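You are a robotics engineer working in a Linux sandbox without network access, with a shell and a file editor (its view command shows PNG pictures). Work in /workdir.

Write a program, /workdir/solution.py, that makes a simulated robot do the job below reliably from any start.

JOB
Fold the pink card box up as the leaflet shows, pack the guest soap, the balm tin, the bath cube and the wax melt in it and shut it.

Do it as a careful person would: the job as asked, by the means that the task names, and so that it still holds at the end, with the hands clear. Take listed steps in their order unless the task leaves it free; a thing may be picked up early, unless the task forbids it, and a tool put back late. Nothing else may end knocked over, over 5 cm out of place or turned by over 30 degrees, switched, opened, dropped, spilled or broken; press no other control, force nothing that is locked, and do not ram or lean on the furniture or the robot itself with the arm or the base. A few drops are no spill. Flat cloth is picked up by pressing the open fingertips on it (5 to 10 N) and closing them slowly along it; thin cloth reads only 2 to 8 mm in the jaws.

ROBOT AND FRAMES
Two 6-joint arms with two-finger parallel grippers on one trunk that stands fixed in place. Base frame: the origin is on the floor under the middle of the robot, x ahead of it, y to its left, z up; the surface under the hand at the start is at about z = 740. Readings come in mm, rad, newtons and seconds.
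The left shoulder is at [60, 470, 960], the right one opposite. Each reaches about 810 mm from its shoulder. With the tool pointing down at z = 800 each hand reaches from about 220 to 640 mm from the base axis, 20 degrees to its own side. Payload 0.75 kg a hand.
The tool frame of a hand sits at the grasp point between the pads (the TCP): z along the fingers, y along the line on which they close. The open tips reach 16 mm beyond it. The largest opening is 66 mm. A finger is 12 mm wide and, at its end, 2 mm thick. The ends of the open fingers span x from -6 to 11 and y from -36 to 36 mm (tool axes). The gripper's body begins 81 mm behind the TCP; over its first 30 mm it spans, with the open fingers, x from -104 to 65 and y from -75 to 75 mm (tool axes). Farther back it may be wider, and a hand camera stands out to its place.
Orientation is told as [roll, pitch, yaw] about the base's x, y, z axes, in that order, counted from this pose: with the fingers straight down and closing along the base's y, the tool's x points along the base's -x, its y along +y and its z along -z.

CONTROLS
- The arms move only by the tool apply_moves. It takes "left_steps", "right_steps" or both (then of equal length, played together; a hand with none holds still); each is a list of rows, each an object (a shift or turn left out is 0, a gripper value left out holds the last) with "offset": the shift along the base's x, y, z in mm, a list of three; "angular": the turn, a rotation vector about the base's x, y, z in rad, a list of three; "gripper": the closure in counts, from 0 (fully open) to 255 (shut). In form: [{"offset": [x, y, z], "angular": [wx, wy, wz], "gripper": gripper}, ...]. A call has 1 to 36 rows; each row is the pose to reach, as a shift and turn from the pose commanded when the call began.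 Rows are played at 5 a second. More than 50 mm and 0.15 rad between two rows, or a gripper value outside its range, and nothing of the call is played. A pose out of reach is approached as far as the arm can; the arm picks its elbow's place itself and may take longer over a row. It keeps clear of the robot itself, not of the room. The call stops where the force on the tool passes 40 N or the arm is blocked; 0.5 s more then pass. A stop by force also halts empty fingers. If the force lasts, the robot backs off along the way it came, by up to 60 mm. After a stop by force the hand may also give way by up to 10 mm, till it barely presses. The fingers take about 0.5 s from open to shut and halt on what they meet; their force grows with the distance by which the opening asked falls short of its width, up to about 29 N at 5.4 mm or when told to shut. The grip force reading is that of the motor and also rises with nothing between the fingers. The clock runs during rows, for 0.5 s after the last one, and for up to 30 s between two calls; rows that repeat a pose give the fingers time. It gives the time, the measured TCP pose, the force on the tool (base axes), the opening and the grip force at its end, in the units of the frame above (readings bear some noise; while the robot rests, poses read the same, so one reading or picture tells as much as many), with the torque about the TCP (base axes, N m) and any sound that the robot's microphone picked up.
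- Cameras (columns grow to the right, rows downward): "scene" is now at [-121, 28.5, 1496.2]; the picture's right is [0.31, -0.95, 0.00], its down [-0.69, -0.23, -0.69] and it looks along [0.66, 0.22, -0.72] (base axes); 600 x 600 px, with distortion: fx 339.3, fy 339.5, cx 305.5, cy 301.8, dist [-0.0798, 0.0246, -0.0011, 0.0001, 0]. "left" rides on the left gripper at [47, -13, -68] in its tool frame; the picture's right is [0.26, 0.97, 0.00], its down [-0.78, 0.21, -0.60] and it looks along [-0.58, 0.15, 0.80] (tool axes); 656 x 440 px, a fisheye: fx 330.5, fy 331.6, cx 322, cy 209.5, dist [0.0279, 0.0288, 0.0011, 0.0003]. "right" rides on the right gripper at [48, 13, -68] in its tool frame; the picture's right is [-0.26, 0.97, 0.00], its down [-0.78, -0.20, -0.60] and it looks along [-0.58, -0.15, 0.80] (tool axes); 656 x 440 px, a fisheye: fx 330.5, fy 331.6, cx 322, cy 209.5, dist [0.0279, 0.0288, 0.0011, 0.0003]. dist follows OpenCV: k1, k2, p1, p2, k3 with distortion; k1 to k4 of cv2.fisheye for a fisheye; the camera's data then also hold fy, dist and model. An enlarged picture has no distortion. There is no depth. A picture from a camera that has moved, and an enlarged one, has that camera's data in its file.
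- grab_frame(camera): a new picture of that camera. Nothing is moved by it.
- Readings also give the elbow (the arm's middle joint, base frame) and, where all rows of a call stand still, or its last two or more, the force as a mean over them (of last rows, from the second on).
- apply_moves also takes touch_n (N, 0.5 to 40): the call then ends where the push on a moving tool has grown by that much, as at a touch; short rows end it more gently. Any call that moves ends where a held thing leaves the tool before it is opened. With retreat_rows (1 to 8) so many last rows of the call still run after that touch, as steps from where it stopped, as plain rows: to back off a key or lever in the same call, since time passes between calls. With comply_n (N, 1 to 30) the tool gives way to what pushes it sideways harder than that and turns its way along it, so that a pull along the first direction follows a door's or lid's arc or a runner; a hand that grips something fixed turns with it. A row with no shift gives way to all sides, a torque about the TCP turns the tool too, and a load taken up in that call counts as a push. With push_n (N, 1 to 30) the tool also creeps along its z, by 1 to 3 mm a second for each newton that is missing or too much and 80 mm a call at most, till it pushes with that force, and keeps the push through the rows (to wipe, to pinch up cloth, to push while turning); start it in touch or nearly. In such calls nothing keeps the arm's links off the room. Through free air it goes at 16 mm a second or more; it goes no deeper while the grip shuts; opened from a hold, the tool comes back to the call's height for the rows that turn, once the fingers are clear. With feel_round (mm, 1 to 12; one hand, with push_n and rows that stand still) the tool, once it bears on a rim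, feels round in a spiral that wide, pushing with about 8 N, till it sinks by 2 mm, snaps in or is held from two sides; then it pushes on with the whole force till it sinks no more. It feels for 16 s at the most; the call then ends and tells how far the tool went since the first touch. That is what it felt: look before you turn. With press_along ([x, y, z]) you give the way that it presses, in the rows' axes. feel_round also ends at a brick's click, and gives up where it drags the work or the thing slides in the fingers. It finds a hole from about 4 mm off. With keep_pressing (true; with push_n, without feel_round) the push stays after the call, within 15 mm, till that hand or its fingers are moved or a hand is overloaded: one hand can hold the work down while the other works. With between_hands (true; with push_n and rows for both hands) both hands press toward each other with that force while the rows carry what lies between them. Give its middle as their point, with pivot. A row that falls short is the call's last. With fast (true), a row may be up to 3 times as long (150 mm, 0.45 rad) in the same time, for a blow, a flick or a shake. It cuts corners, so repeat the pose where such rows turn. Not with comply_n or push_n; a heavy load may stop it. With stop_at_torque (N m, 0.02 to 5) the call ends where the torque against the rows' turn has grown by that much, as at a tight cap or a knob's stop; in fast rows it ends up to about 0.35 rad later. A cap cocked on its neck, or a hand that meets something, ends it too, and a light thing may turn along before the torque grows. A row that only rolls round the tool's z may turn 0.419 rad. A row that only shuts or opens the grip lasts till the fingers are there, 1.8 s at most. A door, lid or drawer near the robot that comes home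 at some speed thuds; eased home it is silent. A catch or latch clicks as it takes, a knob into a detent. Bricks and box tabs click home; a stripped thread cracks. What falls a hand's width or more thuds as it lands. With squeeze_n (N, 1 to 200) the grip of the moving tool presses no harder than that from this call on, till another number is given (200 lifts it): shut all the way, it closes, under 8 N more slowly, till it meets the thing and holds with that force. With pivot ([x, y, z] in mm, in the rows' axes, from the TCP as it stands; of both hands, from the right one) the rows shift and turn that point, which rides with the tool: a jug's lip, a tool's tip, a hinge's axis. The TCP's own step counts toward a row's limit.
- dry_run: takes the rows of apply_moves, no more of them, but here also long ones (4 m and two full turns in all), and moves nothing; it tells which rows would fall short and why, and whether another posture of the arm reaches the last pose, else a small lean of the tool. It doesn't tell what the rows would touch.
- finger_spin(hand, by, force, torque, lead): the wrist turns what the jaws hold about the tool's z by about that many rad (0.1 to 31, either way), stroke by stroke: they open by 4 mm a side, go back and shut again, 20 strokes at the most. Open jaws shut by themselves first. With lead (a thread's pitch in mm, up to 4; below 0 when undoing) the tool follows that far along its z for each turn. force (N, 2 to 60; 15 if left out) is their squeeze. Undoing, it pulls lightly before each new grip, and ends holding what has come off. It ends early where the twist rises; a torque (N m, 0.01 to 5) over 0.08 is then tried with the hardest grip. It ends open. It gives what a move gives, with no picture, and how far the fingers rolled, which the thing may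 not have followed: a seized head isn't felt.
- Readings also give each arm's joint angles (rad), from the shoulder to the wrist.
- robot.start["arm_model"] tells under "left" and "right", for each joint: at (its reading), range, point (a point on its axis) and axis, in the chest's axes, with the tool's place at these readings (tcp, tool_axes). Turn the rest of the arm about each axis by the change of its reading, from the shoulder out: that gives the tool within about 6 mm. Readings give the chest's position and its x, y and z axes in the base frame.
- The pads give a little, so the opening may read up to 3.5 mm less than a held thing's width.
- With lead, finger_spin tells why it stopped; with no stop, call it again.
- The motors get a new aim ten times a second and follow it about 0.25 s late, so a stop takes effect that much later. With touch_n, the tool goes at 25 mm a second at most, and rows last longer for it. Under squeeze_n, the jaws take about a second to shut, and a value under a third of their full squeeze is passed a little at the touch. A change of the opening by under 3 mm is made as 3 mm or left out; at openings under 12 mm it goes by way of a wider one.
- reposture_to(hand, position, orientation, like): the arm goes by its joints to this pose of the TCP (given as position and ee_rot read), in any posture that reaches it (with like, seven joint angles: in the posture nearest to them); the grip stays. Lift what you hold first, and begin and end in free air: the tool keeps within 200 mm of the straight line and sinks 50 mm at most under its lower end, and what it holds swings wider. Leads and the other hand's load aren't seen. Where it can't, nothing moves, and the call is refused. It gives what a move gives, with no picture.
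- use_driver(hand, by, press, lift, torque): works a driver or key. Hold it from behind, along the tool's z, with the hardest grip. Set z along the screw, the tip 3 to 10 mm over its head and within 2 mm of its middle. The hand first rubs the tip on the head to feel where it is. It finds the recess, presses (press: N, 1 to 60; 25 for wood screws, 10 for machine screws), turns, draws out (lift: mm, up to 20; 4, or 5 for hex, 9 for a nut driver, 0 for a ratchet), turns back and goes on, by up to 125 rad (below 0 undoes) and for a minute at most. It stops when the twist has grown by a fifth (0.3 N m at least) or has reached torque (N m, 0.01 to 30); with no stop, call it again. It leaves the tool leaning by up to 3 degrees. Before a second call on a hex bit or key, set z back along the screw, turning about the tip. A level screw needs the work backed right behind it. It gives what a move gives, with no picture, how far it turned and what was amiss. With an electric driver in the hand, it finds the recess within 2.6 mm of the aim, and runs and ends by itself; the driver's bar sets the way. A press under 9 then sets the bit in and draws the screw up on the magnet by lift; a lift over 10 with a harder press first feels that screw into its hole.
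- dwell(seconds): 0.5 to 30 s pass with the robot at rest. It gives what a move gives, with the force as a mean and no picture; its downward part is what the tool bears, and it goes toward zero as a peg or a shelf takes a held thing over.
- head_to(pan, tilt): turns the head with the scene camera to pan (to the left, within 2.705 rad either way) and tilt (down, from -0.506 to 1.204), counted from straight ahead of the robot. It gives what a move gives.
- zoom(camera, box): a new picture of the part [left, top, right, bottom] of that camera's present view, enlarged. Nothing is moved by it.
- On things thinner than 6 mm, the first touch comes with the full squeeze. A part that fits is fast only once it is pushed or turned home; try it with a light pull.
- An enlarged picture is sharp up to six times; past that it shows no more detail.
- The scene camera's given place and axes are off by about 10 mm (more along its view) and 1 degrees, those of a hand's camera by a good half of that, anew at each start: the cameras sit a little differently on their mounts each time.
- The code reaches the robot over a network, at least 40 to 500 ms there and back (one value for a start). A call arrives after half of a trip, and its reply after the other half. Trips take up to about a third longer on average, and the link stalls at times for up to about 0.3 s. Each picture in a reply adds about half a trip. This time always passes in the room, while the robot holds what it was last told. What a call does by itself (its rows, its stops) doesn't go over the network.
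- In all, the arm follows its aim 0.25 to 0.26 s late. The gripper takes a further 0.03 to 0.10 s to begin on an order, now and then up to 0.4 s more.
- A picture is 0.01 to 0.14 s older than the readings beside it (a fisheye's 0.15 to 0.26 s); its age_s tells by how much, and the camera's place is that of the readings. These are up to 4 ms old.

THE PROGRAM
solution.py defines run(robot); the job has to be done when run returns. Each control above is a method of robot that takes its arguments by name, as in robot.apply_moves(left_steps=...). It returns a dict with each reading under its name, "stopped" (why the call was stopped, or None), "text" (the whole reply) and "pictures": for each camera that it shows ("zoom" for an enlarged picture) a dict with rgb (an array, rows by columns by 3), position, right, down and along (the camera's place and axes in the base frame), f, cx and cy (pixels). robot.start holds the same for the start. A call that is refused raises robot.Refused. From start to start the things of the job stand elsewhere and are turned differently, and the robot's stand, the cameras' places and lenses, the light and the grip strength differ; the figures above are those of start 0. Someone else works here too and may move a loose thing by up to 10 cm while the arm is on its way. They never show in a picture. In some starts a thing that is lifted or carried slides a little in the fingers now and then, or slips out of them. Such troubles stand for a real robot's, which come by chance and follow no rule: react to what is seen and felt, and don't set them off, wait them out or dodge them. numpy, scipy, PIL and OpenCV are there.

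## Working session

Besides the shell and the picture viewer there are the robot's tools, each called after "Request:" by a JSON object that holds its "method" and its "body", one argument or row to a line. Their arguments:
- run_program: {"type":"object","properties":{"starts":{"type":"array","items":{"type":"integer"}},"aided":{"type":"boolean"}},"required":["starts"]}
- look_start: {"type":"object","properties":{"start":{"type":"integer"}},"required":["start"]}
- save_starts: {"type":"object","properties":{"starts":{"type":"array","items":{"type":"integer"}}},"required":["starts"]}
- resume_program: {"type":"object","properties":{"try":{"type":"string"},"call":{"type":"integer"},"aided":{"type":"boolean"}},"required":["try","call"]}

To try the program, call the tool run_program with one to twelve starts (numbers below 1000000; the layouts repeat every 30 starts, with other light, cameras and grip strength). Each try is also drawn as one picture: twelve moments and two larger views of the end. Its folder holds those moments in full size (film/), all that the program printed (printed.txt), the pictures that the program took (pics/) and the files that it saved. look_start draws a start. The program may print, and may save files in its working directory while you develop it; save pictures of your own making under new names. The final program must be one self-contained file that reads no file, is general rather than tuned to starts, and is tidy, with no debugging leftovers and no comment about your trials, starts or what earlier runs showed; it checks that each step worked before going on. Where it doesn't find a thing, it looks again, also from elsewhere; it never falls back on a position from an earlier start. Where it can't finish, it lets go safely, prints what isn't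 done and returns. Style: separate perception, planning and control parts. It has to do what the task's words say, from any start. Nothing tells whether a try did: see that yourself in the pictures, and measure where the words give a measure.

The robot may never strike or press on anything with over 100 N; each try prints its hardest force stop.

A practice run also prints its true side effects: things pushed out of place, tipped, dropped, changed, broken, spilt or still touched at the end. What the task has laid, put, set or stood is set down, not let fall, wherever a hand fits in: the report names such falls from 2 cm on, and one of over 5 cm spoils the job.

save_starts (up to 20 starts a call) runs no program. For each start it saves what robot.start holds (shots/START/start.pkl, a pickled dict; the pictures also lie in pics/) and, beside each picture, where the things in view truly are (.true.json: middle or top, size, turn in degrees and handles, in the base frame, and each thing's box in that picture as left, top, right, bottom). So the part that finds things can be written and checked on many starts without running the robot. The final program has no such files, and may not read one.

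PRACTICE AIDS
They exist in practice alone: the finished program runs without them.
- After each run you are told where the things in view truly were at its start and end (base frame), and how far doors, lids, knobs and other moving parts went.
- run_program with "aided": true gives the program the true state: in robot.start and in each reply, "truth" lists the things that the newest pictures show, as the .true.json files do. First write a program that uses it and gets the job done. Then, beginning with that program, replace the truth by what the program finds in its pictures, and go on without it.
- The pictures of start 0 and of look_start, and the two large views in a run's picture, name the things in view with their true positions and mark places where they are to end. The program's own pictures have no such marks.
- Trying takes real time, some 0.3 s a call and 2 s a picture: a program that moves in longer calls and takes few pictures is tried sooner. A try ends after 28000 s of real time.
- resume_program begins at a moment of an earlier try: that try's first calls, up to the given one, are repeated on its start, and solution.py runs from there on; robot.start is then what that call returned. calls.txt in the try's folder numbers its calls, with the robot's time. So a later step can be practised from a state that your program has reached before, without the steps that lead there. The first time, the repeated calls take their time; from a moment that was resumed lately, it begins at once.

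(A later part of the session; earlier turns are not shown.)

```bash
cd /workdir; cat exp.py; cat fake.py; cat cam.py; cat calib.py; cat calib3.py; cat mont.py; cat runs/021_start0/solution.py
```

```text
import sys,pickle; sys.path.insert(0,'/workdir')
from core import *
from cam import project
rad=np.radians
class Exp:
    def __init__(s,robot,cal=0):
        s.r=robot; s.m=Motion(robot); s.arms=s.m.arms
        for h,x in pickle.load(open(f'/workdir/tmp/cal_{cal}.pkl','rb')).items(): s.arms[h].calib=x
        s.sc=pickle.load(open(f'/workdir/shots/{cal}/start.pkl','rb'))['pictures']['scene']
        s.ang={}; s.C=np.array([493,-20,740.]); s.Q=yaw_turn(rad(9)); s.truth(robot.start)
    def truth(s,r):
        o=[]
        for t in r.get('truth',[]):
            if 'now' in t:
                s.ang[t['name'][14:]]=t['now']
                if abs(t['now'])>0.3: o.append(f"{t['name'][14:]}={t['now']:.0f}")
            elif t['name']=='pink card box':
                s.C=np.array(t['centre'][:2]+[740.]); s.Q=yaw_turn(rad(t['yaw']+180)); o.append(f"BOX{t['centre']},{(t['yaw']+360)%360-180},t{t['tilt']}")
        return ' '.join(o)
    def W(s,x,y,z=0): return s.C+s.Q@[x,y,z]
    def zoom(s,p=(0,-20,20),half=70):
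        u,v=project(s.sc,s.W(*p)); log('   ',s.truth(s.r.zoom(camera='scene',box=[int(u-half),int(v-half),int(u+half),int(v+half)])))
    def grab(s,h): log('   ',s.truth(s.r.grab_frame(camera=h)))
    def T(s,z,y): return tool(s.Q@np.array(z,float),s.Q@np.array(y,float))
    def at(s,p,R,g=None,side=0): return (s.W(*p)-16*R[:,2]-side*R[:,1],R,g)
    def tip(s,h,side=0):
        p,R=s.arms[h].true_pose(); return s.Q.T@(p+16*R[:,2]+side*R[:,1]-s.C)
    def sh(s,tag,h,side=0): log(tag,h[0],s.tip(h,side),'F',s.Q.T@s.arms[h].force,'w',s.arms[h].width)
    def move(s,**k): return s.m.move(**k)
    def go(s,**k): return s.m.go(**k)
# offline dry run of solution.py with a perfectly tracking arm (checks reach and typos)
import sys,pickle,os,runpy,copy; sys.path.insert(0,'/workdir')
from core import *
from scipy.spatial.transform import Rotation as Rot
class Fake:
    class Refused(Exception): pass
    def __init__(s,n,box=None):
        s.start=pickle.load(open(f'/workdir/shots/{n}/start.pkl','rb')); s.r=dict(s.start); s.r['text']=''; s.r['stopped']=None
        s.a={h:Arm(h,s.start) for h in HANDS}; s.cmd={h:s.a[h].sent for h in HANDS}; s.box=box
    def apply_moves(s,**k):
        for h in HANDS:
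            if h+'_steps' not in k: continue
            p0,R0=s.cmd[h]; a=s.a[h]
            for row in k[h+'_steps']:
                p,R=p0+row['offset'],turn(row['angular'])@R0; a.q=a.chain.inverse(p,R)[0]
            s.cmd[h]=(p,R); a.q=a.q+SAG*a.chain.gravity(a.q); q=np.zeros(7); q[JOINTS]=a.q; p,R=a.chain.forward(a.q)[:2]
            s.r[h+'_joint angles']=q; s.r[h+'_position']=p; s.r[h+'_ee_rot']=Rot.from_matrix(R@DOWNWARD.T).as_euler('xyz')
        return dict(s.r)
    def zoom(s,**k):
        r=dict(s.r); r['pictures']=dict(r['pictures'],zoom=r['pictures']['scene'])
        if s.box: r['truth']=[{'name':'pink card box','centre':[s.box[0],s.box[1],741],'yaw':s.box[2]-180,'tilt':0}]
        return r
    grab_frame=zoom
    def dwell(s,**k): return dict(s.r)
if __name__=='__main__':
    os.chdir('/workdir/tmp'); import exp, collections
    box=[float(x) for x in sys.argv[2:5]] or None
    o=exp.Exp.__init__
    def init(s,*a,**k): o(s,*a,**k); s.ang=collections.defaultdict(float)
    exp.Exp.__init__=init
    try: runpy.run_path('/workdir/solution.py')['run'](Fake(int(sys.argv[1]),box))
    finally: os.system("grep '!!' log.txt; echo fake done")
import numpy as np, cv2, json
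from PIL import Image
def load(path):
    d=json.load(open(path+'.json')); d={k:(np.array(v) if isinstance(v,list) else v) for k,v in d.items()}
    d['rgb']=np.array(Image.open(path+'.png').convert('RGB')); return d
def project(pic,P,R=None,t=None):
    P=np.asarray(P,float)
    if R is None: R=np.array([pic['right'],pic['down'],pic['along']]).T; t=pic['position']
    q=(P-t)@R
    fx=pic['f']; fy=pic.get('fy',fx); m=pic.get('model'); k=pic.get('dist')
    if m=='fisheye':
        r=np.hypot(q[...,0],q[...,1])+1e-12; th=np.arctan2(r,q[...,2]); t2=th*th
        s=th*(1+t2*(k[0]+t2*(k[1]+t2*(k[2]+t2*k[3]))))/r
        x,y=q[...,0]*s,q[...,1]*s
    else:
        x,y=q[...,0]/q[...,2],q[...,1]/q[...,2]
        if m=='radial':
            r2=x*x+y*y; s=1+r2*(k[0]+r2*(k[1]+r2*k[4]))
            x,y=x*s+2*k[2]*x*y+k[3]*(r2+2*x*x), y*s+k[2]*(r2+2*y*y)+2*k[3]*x*y
    return np.stack([fx*x+pic['cx'],fy*y+pic['cy']],-1)
import pickle,sys,numpy as np,cv2
from scipy.optimize import least_squares
from scipy.ndimage import map_coordinates, gaussian_filter1d
from lib import *; from cam import *
np.set_printoptions(suppress=True,linewidth=170,precision=2)
half=[(0,188.3),(35,188.3),(37,191.2),(69,191.2),(71,188.3),(92,188.3),(94,132.5),(97.5,132.5),(97.5,82),None,(99.5,80),(99.5,138),(136.5,138),(146,118.5),(146,78.2),(147.7,78.2),(147.7,-78.2),(146,-78.2),(146,-116),(136,-136),(99.5,-136),(99.5,-80),None,(96.5,-82),(96.5,-132.6),(92,-132.6),None,(93,-139),(102,-141.5),(112,-149),(123,-163),(135.5,-186),(135.5,-262),(92,-278),(92,-285.7),(87,-285.7),(76.5,-327.6),(0,-327.6),None,(35,73),(35,77.3),(72,77.3),(72,73),(35,73)]
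half[-5:]=[(35,73),(72,73),(72,77.3),(35,77.3),(35,73)]
def samples(step=4):
    P=[];N=[];I=[]
    for i,(a,b) in enumerate(zip(half[:-1],half[1:])):
        if a is None or b is None: continue
        a=np.array(a,float);b=np.array(b,float);L=np.linalg.norm(b-a)
        if L<4.2: continue
        t=(b-a)/L;n=np.array([-t[1],t[0]])
        k=max(1,int((L-3)/step))
        for s in (np.linspace(2,L-2,k) if k>1 else [L/2]):
            for sg in(1,-1): P.append([*((a+t*s)*[sg,1]),0]);N.append([*(n*[sg,1]),0]);I.append(i)
    return np.array(P),np.array(N),np.array(I)
P0,N0,I0=samples()
def prep(pic):
    im=pic['rgb'].astype(np.float32)
    pic['L']=cv2.GaussianBlur(im[...,0]+im[...,2]-2*im[...,1],(0,0),0.8)
    dark=(cv2.GaussianBlur(im.max(2),(0,0),1)<70).astype(np.uint8)
    dark=cv2.morphologyEx(dark,cv2.MORPH_OPEN,np.ones((9,9),np.uint8))
    pic['bad']=cv2.dilate(dark,np.ones((9,9),np.uint8))
def measure(pic,P,N,R,t,rng):
    uv=project(pic,P,R,t); T=np.cross(N,[0,0,1.]); tt=project(pic,P+T*.5,R,t)-uv; tt/=np.linalg.norm(tt,axis=1)[:,None]
    n=np.c_[-tt[:,1],tt[:,0]]; n*=np.sign(((project(pic,P+N*.5,R,t)-uv)*n).sum(1))[:,None]
    s=np.arange(-rng-2,rng+2.01,.5); H,W=pic['L'].shape
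    pts=uv[:,None]+n[:,None]*s[None,:,None]
    prof=sum(map_coordinates(pic['L'],[pts[...,1]+k*tt[:,1:],pts[...,0]+k*tt[:,:1]],order=1,mode='nearest') for k in(-1.5,0,1.5))/3
    g=-gaussian_filter1d(prof,1.5,axis=1,order=1)*2
    g[:,:4]=g[:,-4:]=-1
    w=g*np.exp(-.5*(s/rng)**2); k=np.clip(w.argmax(1),5,len(s)-6); r=np.arange(len(P))
    a,b,c=g[r,k-1],g[r,k],g[r,k+1]; d=s[k]+.5*np.clip(.5*(a-c)/(a-2*b+c-1e-6),-1,1)
    e=uv+n*d[:,None]; ok=(e[:,0]>3)&(e[:,0]<W-4)&(e[:,1]>3)&(e[:,1]<H-4)&(b>5)&(((P-t)@R)[:,2]>10)
    ei=np.clip(e,0,[W-1,H-1]).astype(int); ok&=pic['bad'][ei[:,1],ei[:,0]]==0
    return e,n,ok
def fit(pic,P,N,R,t,ranges=(40,25,14,8,4,3,3)):
    for rng in ranges:
        e,n,ok=measure(pic,P,N,R,t,rng)
        def f(x): return np.r_[((project(pic,P[ok],rv(x[:3]/100)@R,t+x[3:])-e[ok])*n[ok]).sum(1),x*0.02*rng]
        s=least_squares(f,np.zeros(6),loss='cauchy',f_scale=max(.4,rng/6),max_nfev=15); R=rv(s.x[:3]/100)@R; t=t+s.x[3:]
    r=np.full(len(P),np.nan); r[ok]=s.fun[:-6]
    return R,t,r,e,n,s.jac.T@s.jac
if __name__=='__main__':
  for run in sys.argv[1:]:
    start,data=pickle.load(open(f'runs/{run}/data.pkl','rb'))
    tr=[t for t in start['truth'] if t['name']=='pink card box'][0]
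    C=np.array(tr['centre'][:2]+[742.8]); Q=Rz(np.radians(tr['yaw']+180)); P=P0@Q.T+C; N=N0@Q.T
    out=[]
    for h,r in data:
        pic=r['pictures'][h]; prep(pic); Rc=np.array([pic['right'],pic['down'],pic['along']]).T
        R,t,res,e,n,Hs=fit(pic,P,N,Rc,pic['position'])
        good=(np.abs(res)<1).sum(); tot=np.isfinite(res).sum()
        if len(out)%5==0: print(h,good,tot,np.degrees(logm(R@Rc.T)),t-pic['position'],np.sqrt(np.diag(np.linalg.inv(Hs))))
        out.append(dict(h=h,r=r,pic=pic,R=R,t=t,res=res,e=e,n=n,H=Hs,good=good,tot=tot))
    print([(o['good']*100//o['tot']).item() for o in out])
    pickle.dump((start,out,P,N),open(f'tmp/fit_{run}.pkl','wb'))
import pickle,sys,numpy as np
from scipy.optimize import least_squares
from core import *
np.set_printoptions(suppress=True,linewidth=170,precision=2)
SIG=np.array([1,1,1,2.5,2.5,3, 1,1,1,4,4,4, .4,.4,.4,3,3,3])
for run in sys.argv[1:]:
  start,out,P,N=pickle.load(open(f'tmp/fit_{run}.pkl','rb')); res={}
  for h in HANDS:
    a=Arm(h,start); O=[o for o in out if o['h']==h]
    for o in O:
        a.update(o['r']); o['q']=a.q.copy(); o['W']=np.linalg.cholesky(np.linalg.inv(np.linalg.inv(o['H'])+np.diag([.01]*3+[.1]*3))).T
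    def err(x,o):
        R,t=a.camera(o['pic'],o['q'],x); return np.r_[turn_vector(R@o['R'].T)*100,t-o['t']]
    def fit(O): return least_squares(lambda x:np.concatenate([x/SIG]+[o['W']@err(x,o) for o in O]),np.zeros(18),loss='soft_l1').x
    x=fit(O); res[h]=x; print(h,x,np.sqrt(np.mean([err(x,o)**2 for o in O],0)))
    for n in(4,6,8,12):
        y=fit(O[:n]); print('  ',n,np.sqrt(np.mean([(a.true_pose(o['q'],x)[0]-a.true_pose(o['q'],y)[0])**2 for o in O],0)),(x-y)[5])
  pickle.dump(res,open(f'tmp/cal_{run.split("start")[1]}.pkl','wb'))
import sys,glob,os
from PIL import Image, ImageDraw
# mont.py RUN [cols] [size] [from] [to] [filter]
run=sys.argv[1]
d=sorted(glob.glob(f'/workdir/runs/{run}*'))[-1] if run!='last' else sorted(glob.glob('/workdir/runs/*'),key=lambda p:(int(os.path.basename(p).split('_')[0]),p))[-1]
cols=int(sys.argv[2]) if len(sys.argv)>2 else 4; S=int(sys.argv[3]) if len(sys.argv)>3 else 400
fs=[f for f in sorted(glob.glob(d+'/pics/*.png'),key=lambda f:int(os.path.basename(f).split('_')[0])) if not os.path.basename(f).startswith('000')]
if len(sys.argv)>6: fs=[f for f in fs if any(k in os.path.basename(f) for k in sys.argv[6].split(','))]
if len(sys.argv)>5: fs=fs[int(sys.argv[4]):int(sys.argv[5]) or None]
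W=Image.new('RGB',(cols*S,((len(fs)+cols-1)//cols)*S))
for i,f in enumerate(fs):
    im=Image.open(f).convert('RGB'); im.thumbnail((S,S),Image.LANCZOS) if max(im.size)>S else None
    ImageDraw.Draw(im).text((3,3),os.path.basename(f)[:-4],fill=(255,255,0))
    W.paste(im,((i%cols)*S,(i//cols)*S))
W.save('/workdir/tmp/a.png'); print(d,len(fs))
import sys; sys.path.insert(0,'/workdir')
from exp import *
def run(robot):
    e=Exp(robot); at=e.at
    RL=e.T([0.1,-0.55,-0.8],[1,0.2,0]); RR=e.T([0.1,0.3,-0.9],[-1,0.2,0])
    F={'left':np.array([-3,0,-9]),'right':np.array([-3,0,-9])}
    e.move(left=[at((20,40,80),RL,255),at((20,40,8),RL)],right=[at((0,-200,80),RR,255),at((0,-200,5),RR)],hold=1)
    e.move(left=[at((20,40,8),RL)],right=[at((0,-200,5),RR)],force=F,hold=1)
    D=np.array([-84,0,0.]); Rz=yaw_turn(rad(-12)); 
    def dr(p,R):
        w=at(p,R); return (e.C+D+Rz@(w[0]-e.C),Rz@R)
    e.move(left=[dr((20,40,8),RL)],right=[dr((0,-200,5),RR)],force=F,step=8,hold=1)
    l,r=dr((20,40,50),RL),dr((0,-200,80),RR)
    e.move(left=[l],right=[r]); e.zoom(half=140)
    RL=e.T([0.1,-0.55,-0.8],[1,0.2,0])
    e.move(left=[at((70,50,30),RL),at((70,50,8),RL)],hold=1)
    e.move(left=[at((70,50,8),RL)],force={'left':np.array([0,0,-18])},hold=1); e.grab('left')
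    def A(x,z,a,g=0,y=-30): return at((x,y,z),e.T([np.sin(rad(a)),0.1,-np.cos(rad(a))],[-1,0,0]),g,33)
    def arc(ph,d=8,r=51.2):
        a=max(0,min(20,90-ph)); c,s=np.cos(rad(ph)),np.sin(rad(ph))
        if ph>90: r,d=43,0
        return A(-96.5-r*c-1.5*s+d*np.sin(rad(a)),1.3+r*s-1.5*c-d*np.cos(rad(a)),a)
    def push(ph,N=3,M=2): c,s=np.cos(rad(ph)),np.sin(rad(ph)); k=N if ph<60 else 0; return {'right':e.Q@[k*c+M*s,0,-k*s+M*c]}
    e.move(right=[A(-155,80,20),A(-155,-8,20),arc(0)],hold=1); e.sh('under','right',33); e.grab('right')
    for ph in (10,20,30,45,60,75,90):
        e.move(right=[arc(ph-7),arc(ph)],step=3,hold=1,force=push(ph)); e.sh(ph,'right',33); e.grab('right')
    for ph in (75,60,45,30,15):
        e.move(right=[arc(ph+7),arc(ph)],step=3,hold=1,force=push(ph,2,0)); e.sh(ph,'right',33); e.grab('right')
    e.zoom(half=100)
    for top in (120,150,170):
        e.move(right=[arc(p) for p in range(20,top+1,10)],step=4,hold=1); e.sh(top,'right',33); e.grab('right')
        e.move(right=[arc(p) for p in range(top,19,-10)],step=4,hold=1); e.sh('back','right',33); e.grab('right')
        robot.dwell(seconds=20); e.grab('right')
    e.zoom(half=100)
```

View /workdir/start0/pics/000_scene.png

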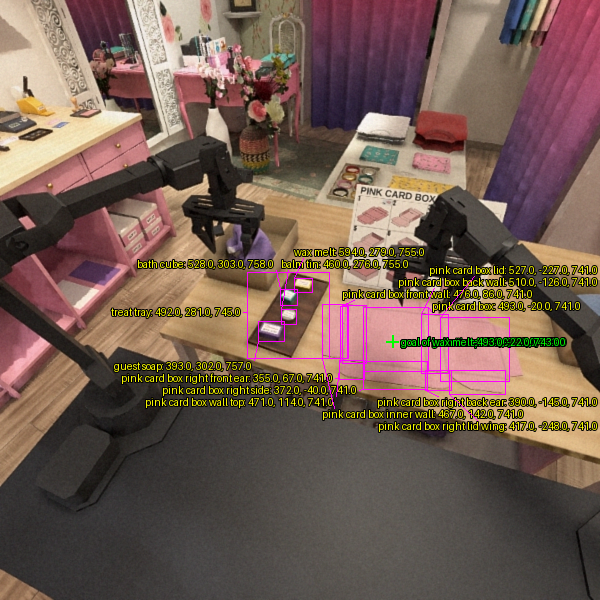

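```bash
cd /workdir; ls runs; ls runs/021_start0 runs/021_start0/film; cat runs/021_start0/log.txt | head -70; ls tmp; ls pics start0 start0/pics
```

```text
003_start0
004_start0
005_start0
006_start0
007_start0
008_start0
008_start3
009_start0
010_start0
011_start0
012_start0
013_start0
014_start0
015_start0
016_start0
017_start0
018_start0
019_start0
020_start0
021_start0
022_start0
023_start0
023_start4
024_start0
025_start0
026_start0
runs/021_start0:
calls.txt
film
film.png
log.txt
pics
printed.txt
solution.py

runs/021_start0/film:
00_0s.png
01_11s.png
02_18s.png
03_30s.png
04_41s.png
05_46s.png
06_62s.png
07_84s.png
08_100s.png
09_129s.png
10_139s.png
11_162s.png
    BOX[428.0, -19.0, 742.0],1.0,t0
    BOX[428.0, -19.0, 741.0],1.0,t0
under r [-145.9  -30.4  -11. ] F [-4.9 -7.   3.2] w 66.0
    BOX[428.0, -19.0, 741.0],1.0,t0
10 r [-144.9  -30.3   -2.4] F [-1.7 -0.3 -8.1] w 66.0
    BOX[428.0, -19.0, 741.0],1.0,t0 right side=4
20 r [-145.3  -31.1    3.5] F [-2.9  1.1 -8.6] w 66.0
    BOX[429.0, -20.0, 742.0],2.0,t0 right side=7
30 r [-144.3  -32.    10.2] F [-3.1 -0.4 -9.1] w 66.0
    BOX[431.0, -21.0, 743.0],3.0,t1 right side=10 left side=1
45 r [-144.1  -31.9   17. ] F [-7.7 -1.8 -9.9] w 66.0
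    BOX[432.0, -23.0, 745.0],4.0,t2 right side=13 left side=2 back wall=0
60 r [-139.9  -30.4   24.8] F [-9.1 -4.4 -9.5] w 66.0
    BOX[436.0, -22.0, 747.0],5.0,t3 right side=15 left side=3 front wall=0 back wall=1
75 r [-119.   -28.5   39.4] F [-11.4  -9.9   1.8] w 66.0
    BOX[443.0, -19.0, 741.0],6.0,t0 right side=54 left side=1 front wall=0
90 r [-104.6  -25.5   44.3] F [-12.1  -9.6   3.6] w 66.0
    BOX[443.0, -18.0, 741.0],6.0,t0 right side=83 left side=1 front wall=0
75 r [-113.9  -28.2   38.3] F [ 6.3  9.5 -5.2] w 66.0
    BOX[443.0, -19.0, 741.0],6.0,t0 right side=69 left side=1 front wall=0
60 r [-122.   -29.4   34.2] F [ 6.5  8.3 -3.7] w 66.0
    BOX[443.0, -19.0, 741.0],6.0,t0 right side=58 left side=1 front wall=0
45 r [-129.8  -30.8   27.1] F [1.5 2.  2.1] w 66.0
    BOX[443.0, -19.0, 741.0],6.0,t0 right side=46 left side=1 front wall=0
30 r [-136.4  -32.    16.4] F [1.  0.8 3.4] w 66.0
    BOX[443.0, -19.0, 741.0],6.0,t0 right side=42 left side=1 front wall=0
15 r [-140.7  -30.3    4.8] F [2.5 0.9 4.1] w 66.0
    BOX[443.0, -19.0, 741.0],6.0,t0 right side=42 left side=1 front wall=0
    BOX[443.0, -19.0, 741.0],6.0,t0 right side=42 left side=1 front wall=0
120 r [-83.7 -27.   38.6] F [-13.1  -9.4   4.3] w 66.0
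    BOX[443.0, -19.0, 741.0],6.0,t0 right side=111 left side=1 front wall=0
back r [-141.7  -30.3    8.3] F [0.6 1.1 2.8] w 66.0
    BOX[443.0, -19.0, 741.0],6.0,t0 right side=58 left side=1 front wall=0
    BOX[443.0, -19.0, 741.0],6.0,t0 right side=58 left side=1 front wall=0
150 r [-66.4 -28.   28. ] F [-15.1 -10.5   9.7] w 66.0
    BOX[443.0, -19.0, 741.0],7.0,t0 right side=140 left side=1 right back ear=-11 right front ear=-11
back r [-141.6  -29.6    8.4] F [1.6 0.4 4. ] w 66.0
    BOX[443.0, -19.0, 741.0],7.0,t0 right side=75 right back ear=-1 left side=1 right front ear=-1
    BOX[443.0, -19.0, 741.0],7.0,t0 right side=75 right back ear=-1 left side=1 right front ear=-1
170 r [-61.1 -28.9  19.1] F [-15.9 -12.2  15.2] w 66.0
    BOX[443.0, -19.0, 741.0],7.0,t0 right side=158 right back ear=-65 left side=1 right front ear=-65
back r [-140.9  -29.3    9.1] F [1.9 1.3 3.7] w 66.0
    BOX[443.0, -19.0, 741.0],7.0,t0 right side=88 right back ear=-35 left side=1 right front ear=-35
    BOX[442.0, -19.0, 741.0],7.0,t0 right side=88 right back ear=-35 left side=1 right front ear=-35
    BOX[442.0, -19.0, 741.0],7.0,t0 right side=88 right back ear=-35 left side=1 right front ear=-35
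a.png
b.png
cal_0.pkl
cal_3.pkl
fit_008_start0.pkl
fit_008_start3.pkl
fitk.py
grip.pkl
log.txt
ov0.png
ov1.png
ov2.png
rec.pkl
sil.py
top.py
pics:

start0:
pics

start0/pics:
000_left.json
000_left.png
000_right.json
000_right.png
000_scene.json
000_scene.png
```

```bash
cd /workdir; ls runs/003_start0/pics runs/004_start0/pics | head -40; python3 mont.py 021 4 400 0 12
```

```text
runs/003_start0/pics:
000_left.json
000_left.png
000_right.json
000_right.png
000_scene.json
000_scene.png
002_scene.json
002_scene.png
003_zoom.json
003_zoom.png
004_zoom.json
004_zoom.png
005_zoom.json
005_zoom.png
006_zoom.json
006_zoom.png
007_zoom.json
007_zoom.png
008_zoom.json
008_zoom.png
009_zoom.json
009_zoom.png
010_zoom.json
010_zoom.png

runs/004_start0/pics:
000_left.json
000_left.png
000_right.json
000_right.png
000_scene.json
000_scene.png
002_zoom.json
002_zoom.png
003_right.json
003_right.png
005_zoom.json
005_zoom.png
007_right.json
/workdir/runs/021_start0 12
```

View /workdir/tmp/a.png

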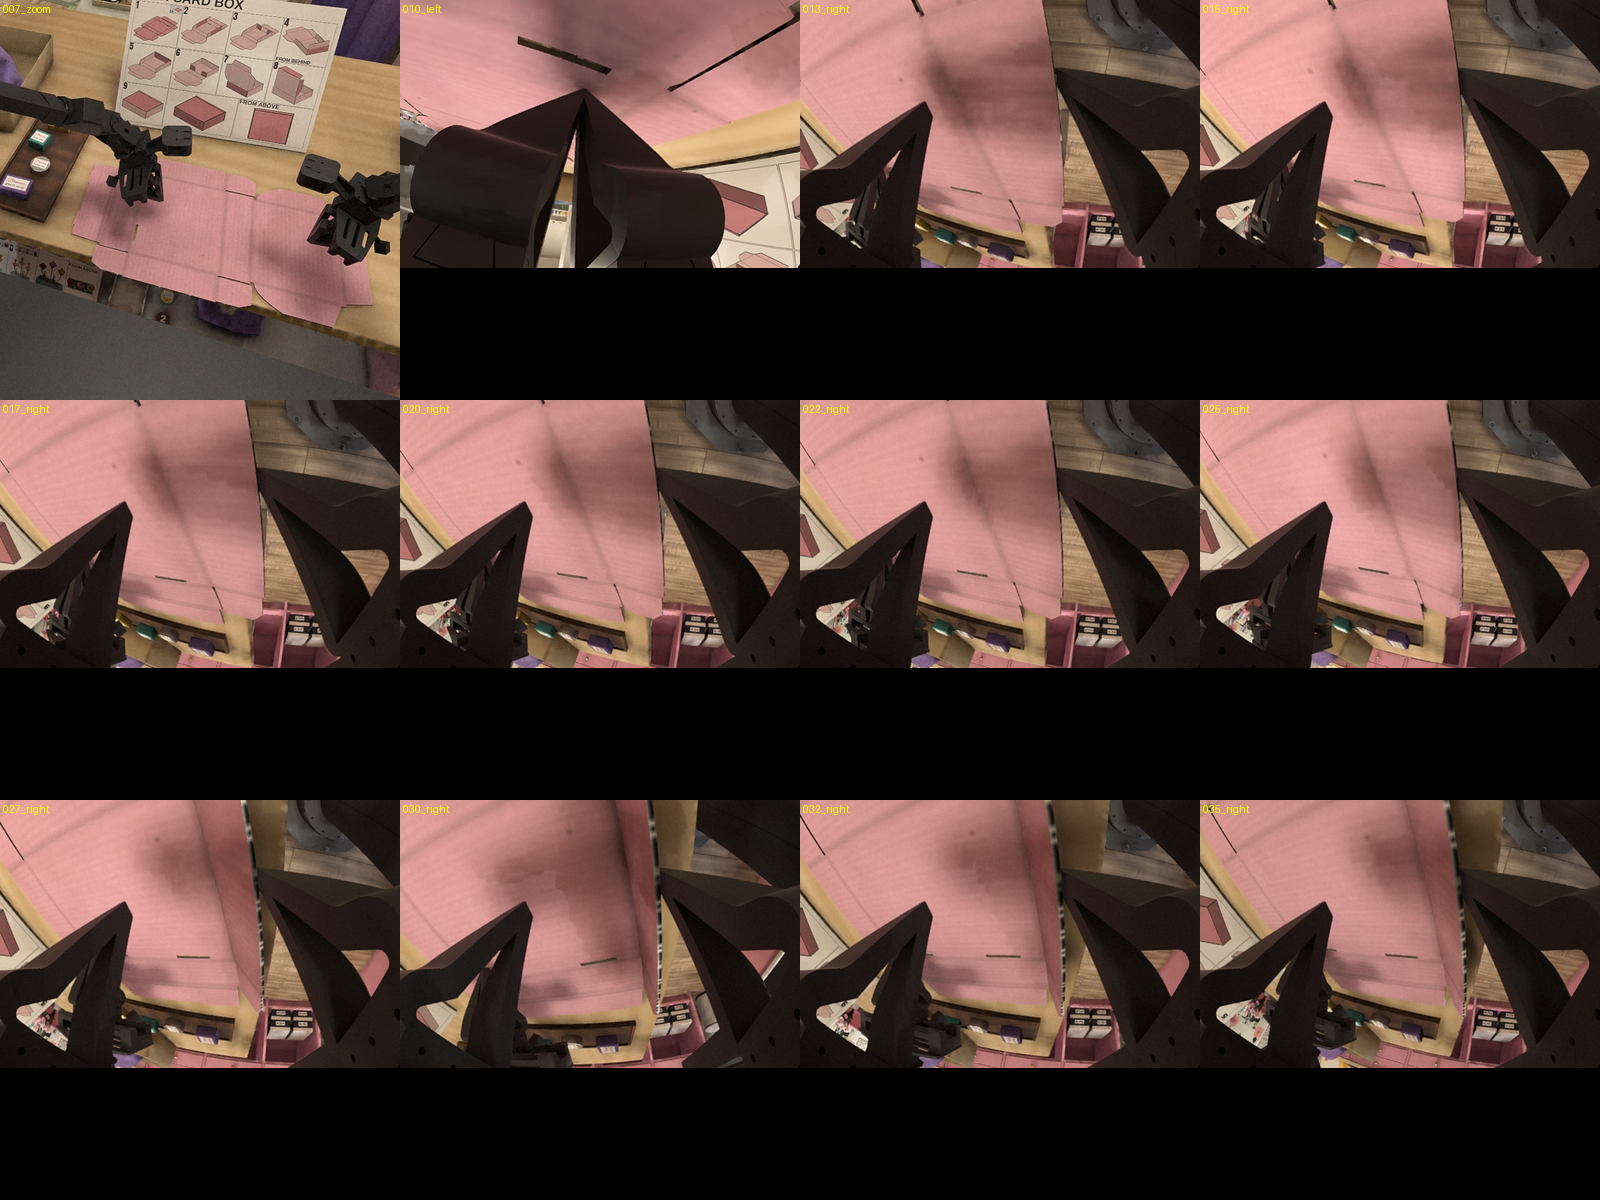

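```bash
cd /workdir; python3 mont.py 003 3 520 1 7
```

```text
/workdir/runs/003_start0 6
```

View /workdir/tmp/a.png

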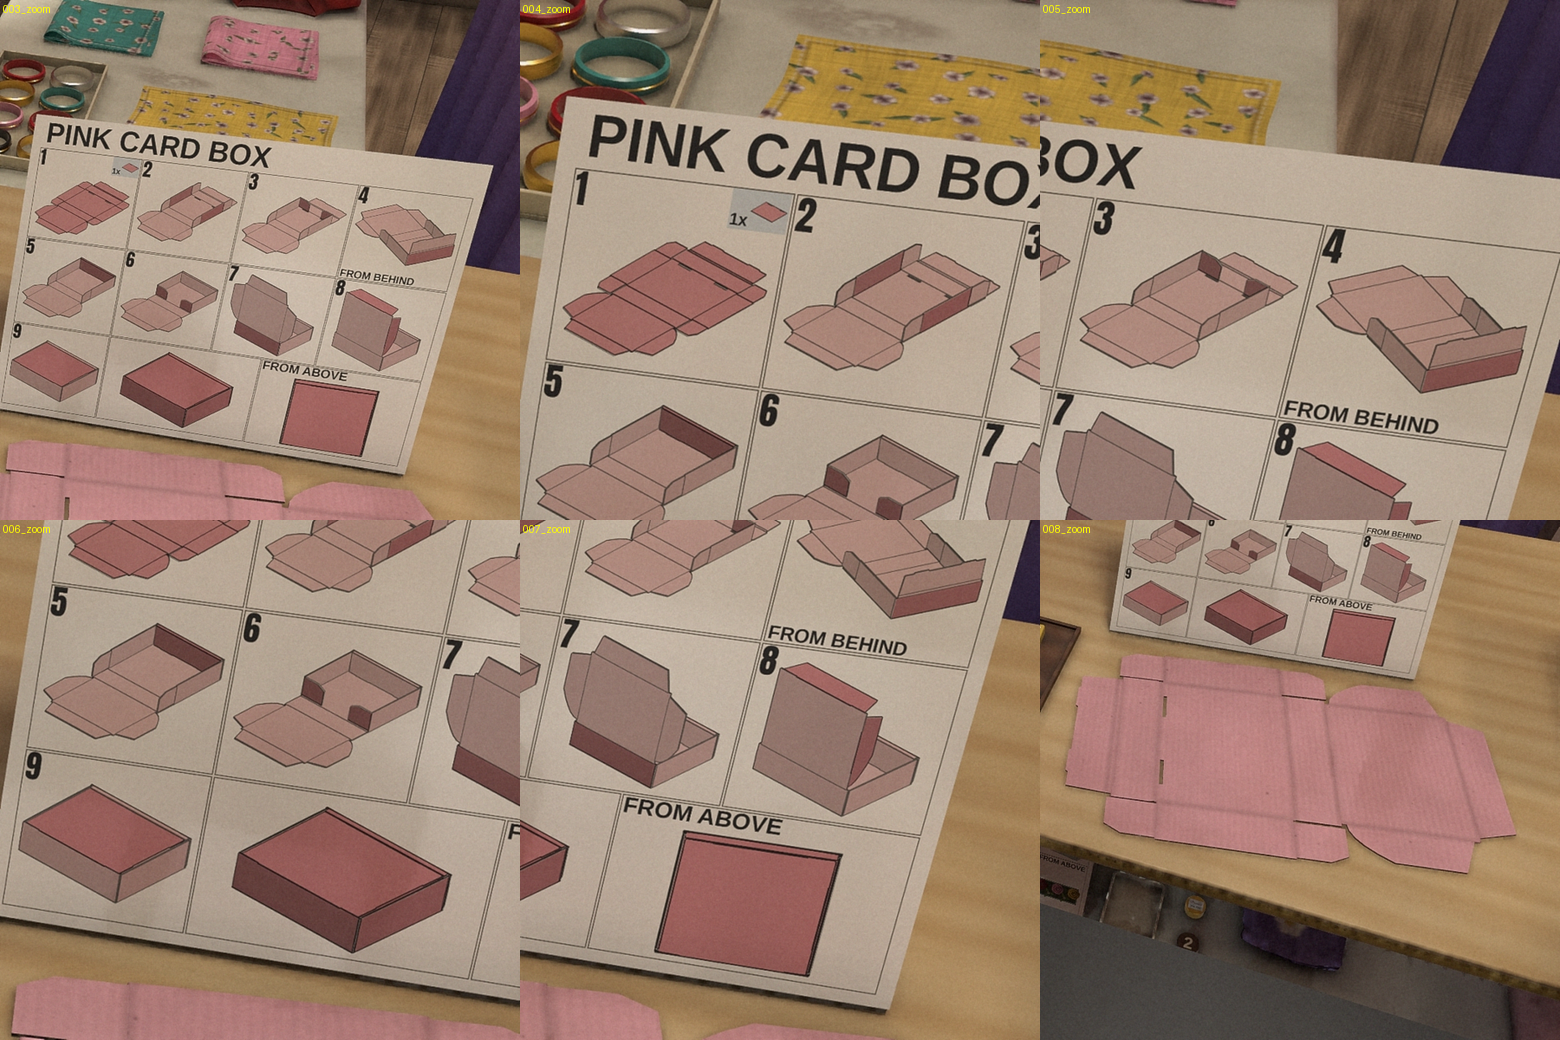

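```bash
cd /workdir; cat tmp/top.py; for r in 012 013 014; do echo == $r; cat runs/${r}_start0/log.txt | cut -c1-150 | head -24; done
```

```text
import sys,pickle,json; sys.path.insert(0,'/workdir')
from core import *
from cam import project
ims=[]
for n in range(30):
    S=pickle.load(open(f'/workdir/shots/{n}/start.pkl','rb')); pic=S['pictures']['scene']
    s=3.0; yy,xx=np.meshgrid(np.arange(450,-510,-s),np.arange(780,100,-s))
    P=np.stack([xx,yy,740+0*xx],-1); uv=np.array(project(pic,P.reshape(-1,3))); uv=uv.reshape(*xx.shape,2) if uv.shape[-1]==2 else uv.T.reshape(*xx.shape,2)
    im=cv2.remap(np.asarray(pic['rgb']),uv[...,0].astype('f4'),uv[...,1].astype('f4'),cv2.INTER_LINEAR)
    for x in (200,300,400,500,600,700): cv2.line(im,(0,int((780-x)/s)),(320,int((780-x)/s)),(0,255,255) if x==400 else (0,140,200),1)
    for y in (-200,0,200): cv2.line(im,(int((450-y)/s),0),(int((450-y)/s),240),(0,255,255) if y==0 else (0,140,200),1)
    cv2.putText(im,str(n),(3,16),0,.6,(255,255,0),2); ims.append(im)
cv2.imwrite('/workdir/tmp/a.png',np.vstack([np.hstack(ims[i:i+5]) for i in range(0,30,5)])[...,::-1])
a=Arm('right',S); p,R,P,A=a.chain.forward(np.zeros(6)); np.set_printoptions(suppress=True,precision=3); print(p,R,P,A,sep='\n')
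== 012
    BOX[496.0, -23.0, 741.0],9.0,t0
  !! reach right 4.1 [ 60.2  40.5  92.3 -38.   34.6 172. ]
at r [-146.5   -6.2   -0.2] F [-11.5 -10.    8. ] w 66.0
       [('right side', 741.0, 0.0)] [-0.8  0.3  8.4]
1 r [-147.2   -5.8   -0.1] F [-10.7  -6.7   6.4] w 66.0
       [('right side', 742.0, 0.0)] [-0.6  0.3  8.4]
3 r [-147.1   -5.5    0.1] F [-12.4  -9.5   4.8] w 66.0
       [('right side', 742.0, 0.0)] [-0.5  0.2  8.1]
5 r [-146.8   -5.3    0.2] F [-11.9 -10.7   3.4] w 66.0
       [('right side', 742.0, 0.1)] [-0.2  0.2  8.3]
7 r [-146.2   -4.9    0.4] F [-11.8 -10.4   2.2] w 66.0
       [('right side', 742.0, 0.6)] [-0.6  0.6  8.8]
9 r [-144.5   -1.3    2.6] F [-13.6 -11.    3.3] w 66.0
       [('right side', 742.0, 0.6)] [-1.2  0.6  8.6]
11 r [-144.9   -0.3    3.1] F [-14.8 -10.7   2.9] w 66.0
       [('right side', 742.0, 1.3)] [-1.8  0.7  8.5]
13 r [-129.1   -5.9    8.9] F [-5.  -6.5  1.1] w 66.0
       [('right side', 742.0, 1.0)] [-2.5  0.8  8.5]
15 r [-127.2   -2.    12.9] F [-7.5 -8.1  2.3] w 66.0
       [('right side', 742.0, 1.0)] [-2.5  0.8  8.5]
17 r [-125.6   -1.4   14.9] F [-5.6 -6.8  1.3] w 66.0
       [('right side', 742.0, 0.9)] [-2.5  0.8  8.5]
19 r [-123.6   -0.9   16.9] F [-7.7 -7.8  2.6] w 66.0
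       [('right side', 742.0, 0.9)] [-2.5  0.8  8.5]
== 013
  !! reach right 16.5 [  20.    26.2  147.3 -165.9   38.2  173.6]
  !! reach right 17.3 [  20.    27.   147.2 -166.1   38.8  173.6]
  !! reach right 18.0 [  20.    27.8  147.  -166.2   39.4  173.6]
  !! reach right 18.7 [  20.    28.6  146.8 -166.4   40.1  173.6]
  !! reach right 19.4 [  20.    29.4  146.7 -166.5   40.7  173.6]
  text: stops so far: 1, the hardest at 43 N
  text: stopped in row 2 (right hand): the force on the tool passed its limit at 43 N (the readings are from after the stop); the commanded pose is no
  !! STOPPED stopped in row 2 (right hand): the force on the tool passed its limit at 43 N (the readings are from after the stop); the commanded pose 
tilt x -45 down in tool [70.7 -0.  70.7] z 6.4 0 [-1.4 -0.9  1.2]
  !! reach right 12.7 [  20.    22.7  147.9 -165.    35.3  173.6]
  text: stops so far: 1, the hardest at 43 N
  text: stops so far: 1, the hardest at 43 N
  text: stops so far: 1, the hardest at 43 N
  text: stops so far: 1, the hardest at 43 N
  text: stops so far: 1, the hardest at 43 N
  text: stops so far: 1, the hardest at 43 N
tilt x -30 down in tool [50.  -0.  86.6] z 3.7 0 [-17.7  -6.2  31.5]
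  text: stops so far: 1, the hardest at 43 N
  text: stops so far: 1, the hardest at 43 N
  text: stops so far: 1, the hardest at 43 N
tilt x -15 down in tool [25.9 -0.  96.6] z 22.9 9 [-2.1  0.8  0.5]
  text: stops so far: 1, the hardest at 43 N
  text: stops so far: 1, the hardest at 43 N
  text: stops so far: 1, the hardest at 43 N
== 014
    BOX[493.0, -20.0, 741.0],9.0,t0
hold l [21.  -0.8  8. ] F [-7.4  8.8 21.3] w 0.0
('at', 3) r [-147.2  -10.4   -0.3] F [-8.4 -8.1  3.5] w 66.0
    BOX[493.0, -20.0, 741.0],9.0,t0
0 r [-146.8  -10.3    1. ] F [ 2.8  4.9 -6.6] w 66.0
    BOX[493.0, -20.0, 741.0],9.0,t0 right side=2
1 r [-143.9   -8.6    8.3] F [ 2.   3.1 -4.4] w 66.0
    BOX[493.0, -20.0, 741.0],9.0,t0 right side=1
('at', 8) r [-146.8  -11.7   -0.4] F [-12.4 -11.2   6.8] w 66.0
    BOX[493.0, -20.0, 741.0],9.0,t0
0 r [-146.9  -11.7    1.2] F [-4.   1.3 -7.5] w 66.0
    BOX[493.0, -20.0, 741.0],9.0,t0 right side=2
1 r [-136.5  -13.4   10.2] F [-0.3  0.4 -5.5] w 66.0
    BOX[493.0, -20.0, 741.0],9.0,t0 right side=1
('at', 14) r [-132.5  -12.7    5.8] F [-7.6 -6.5  2.7] w 66.0
    BOX[493.0, -20.0, 741.0],9.0,t0 right side=1
0 r [-113.1  -14.8   14. ] F [ 0.6  1.3 -3.5] w 66.0
    BOX[493.0, -20.0, 741.0],9.0,t0 right side=1
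    BOX[493.0, -20.0, 741.0],9.0,t0 right side=1
```

```bash
cd /workdir; python3 tmp/top.py >/dev/null; for r in 015 016 017 018; do echo == $r; cat runs/${r}_start0/log.txt | cut -c1-110 | head -22; done
```

```text
== 015
    BOX[493.0, -20.0, 741.0],9.0,t0
hold l [21.  -0.8  8. ] F [-7.4  8.8 21.3] w 0.0
('at', 5, 4) r [-147.3  -10.3   -1. ] F [-11.   -9.2   4.4] w 66.0
    BOX[493.0, -20.0, 741.0],9.0,t0
0 r [-147.1  -10.2    0.9] F [-1.8 -0.3 -6.8] w 66.0
    BOX[493.0, -20.0, 741.0],9.0,t0 right side=2
1 r [-142.3  -11.2    7.5] F [-0.8  1.2 -6.3] w 66.0
    BOX[493.0, -20.0, 741.0],9.0,t0 right side=1
('at', 5, 10) r [-146.7  -11.9   -0.5] F [-16.2 -11.9   5.3] w 66.0
    BOX[493.0, -20.0, 741.0],9.0,t0
0 r [-146.9  -12.     1.6] F [ 0.9  6.3 -5.5] w 66.0
    BOX[493.0, -20.0, 741.0],9.0,t0 right side=2
1 r [-146.5  -11.9    3.7] F [-6.1 -2.1 -7.3] w 66.0
    BOX[493.0, -20.0, 741.0],9.0,t0 right side=5
2 r [-146.1  -11.6    7. ] F [-6.3 -0.5 -8. ] w 66.0
    BOX[494.0, -20.0, 741.0],9.0,t0 right side=8
3 r [-129.9  -15.3   18.9] F [ 0.   0.1 -5.3] w 66.0
    BOX[494.0, -20.0, 741.0],9.0,t0
('at', 5, 16) r [-146.4   -9.     0.4] F [-19.9 -12.7   3.8] w 66.0
    BOX[494.0, -20.0, 741.0],9.0,t0
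0 r [-143.7   -5.9    4.7] F [-5.7  1.9 -5.3] w 66.0
    BOX[497.0, -19.0, 741.0],9.0,t0 right side=3
== 016
    BOX[433.0, -19.0, 742.0],4.0,t0
    BOX[434.0, -20.0, 741.0],4.0,t0
  !! reach right 21.2 [ 66.9  41.2  92.7 -29.9  39.4 173.6]
== 017
l l [-53.1  58.8   8.3] F [ 8.1 -5.4  4.5] w 0.0
r r [-118.8 -188.8    5.1] F [10.   0.1  5.8] w 0.0
    BOX[421.0, -19.0, 741.0],3.0,t0
    BOX[422.0, -20.0, 741.0],3.0,t0
under r [-167.   -18.2   23.8] F [1.4 2.1 3.9] w 66.0
    BOX[422.0, -20.0, 741.0],3.0,t0
-8 r [-166.9  -20.5   27.7] F [ 1.5  4.4 -4.6] w 66.0
    BOX[422.0, -20.0, 741.0],3.0,t0
-2 r [-167.   -20.1   33. ] F [ 1.7  5.3 -4.3] w 66.0
    BOX[422.0, -20.0, 741.0],3.0,t0
4 r [-166.2  -22.8   38.6] F [-0.8  0.7 -5.4] w 66.0
    BOX[422.0, -20.0, 741.0],3.0,t0
10 r [-162.5  -23.2   44. ] F [-0.9  0.1 -5.5] w 66.0
    BOX[422.0, -20.0, 741.0],3.0,t0
16 r [-160.5  -23.5   49.8] F [-1.6 -0.  -5.2] w 66.0
    BOX[422.0, -20.0, 741.0],3.0,t0
    BOX[422.0, -20.0, 741.0],3.0,t0
== 018
l l [-53.2  58.8   8.3] F [ 8.2 -5.6  4.5] w 0.0
r r [-119.1 -188.9    5.1] F [ 9.9 -0.3  5.4] w 0.0
    BOX[423.0, -20.0, 742.0],3.0,t0
    BOX[423.0, -20.0, 741.0],3.0,t0
under r [-166.2  -18.7   21. ] F [1.4 1.4 2.9] w 66.0
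    BOX[423.0, -20.0, 741.0],3.0,t0
time_s: 17.5
left_position: [452.2, 11.7, 761.7]
left_ee_rot: [0.023, -0.616, -1.393]
left_contact_force: [-0.6, 0.6, 17.5]
left_moment: [0.08, 0.04, -0.01]
left_width: 0.0
left_finger_force: 22.9
left_joint angles: [0.756, 0.867, 0.0, 1.365, 0.747, 0.499, -1.222]
left_elbow: [255.1, 287.3, 1108.9]
right_position: [279.1, -48.5, 788.2]
right_ee_rot: [-0.415, -0.018, 1.611]
right_contact_force: [1.3, 1.5, 2.9]
right_moment: [-0.11, 0.05, -0.05]
right_width: 66.0
right_finger_force: 0.2
right_joint angles: [1.248, 0.595, 0.0, 1.723, -0.583, 0.742, 0.061]
```

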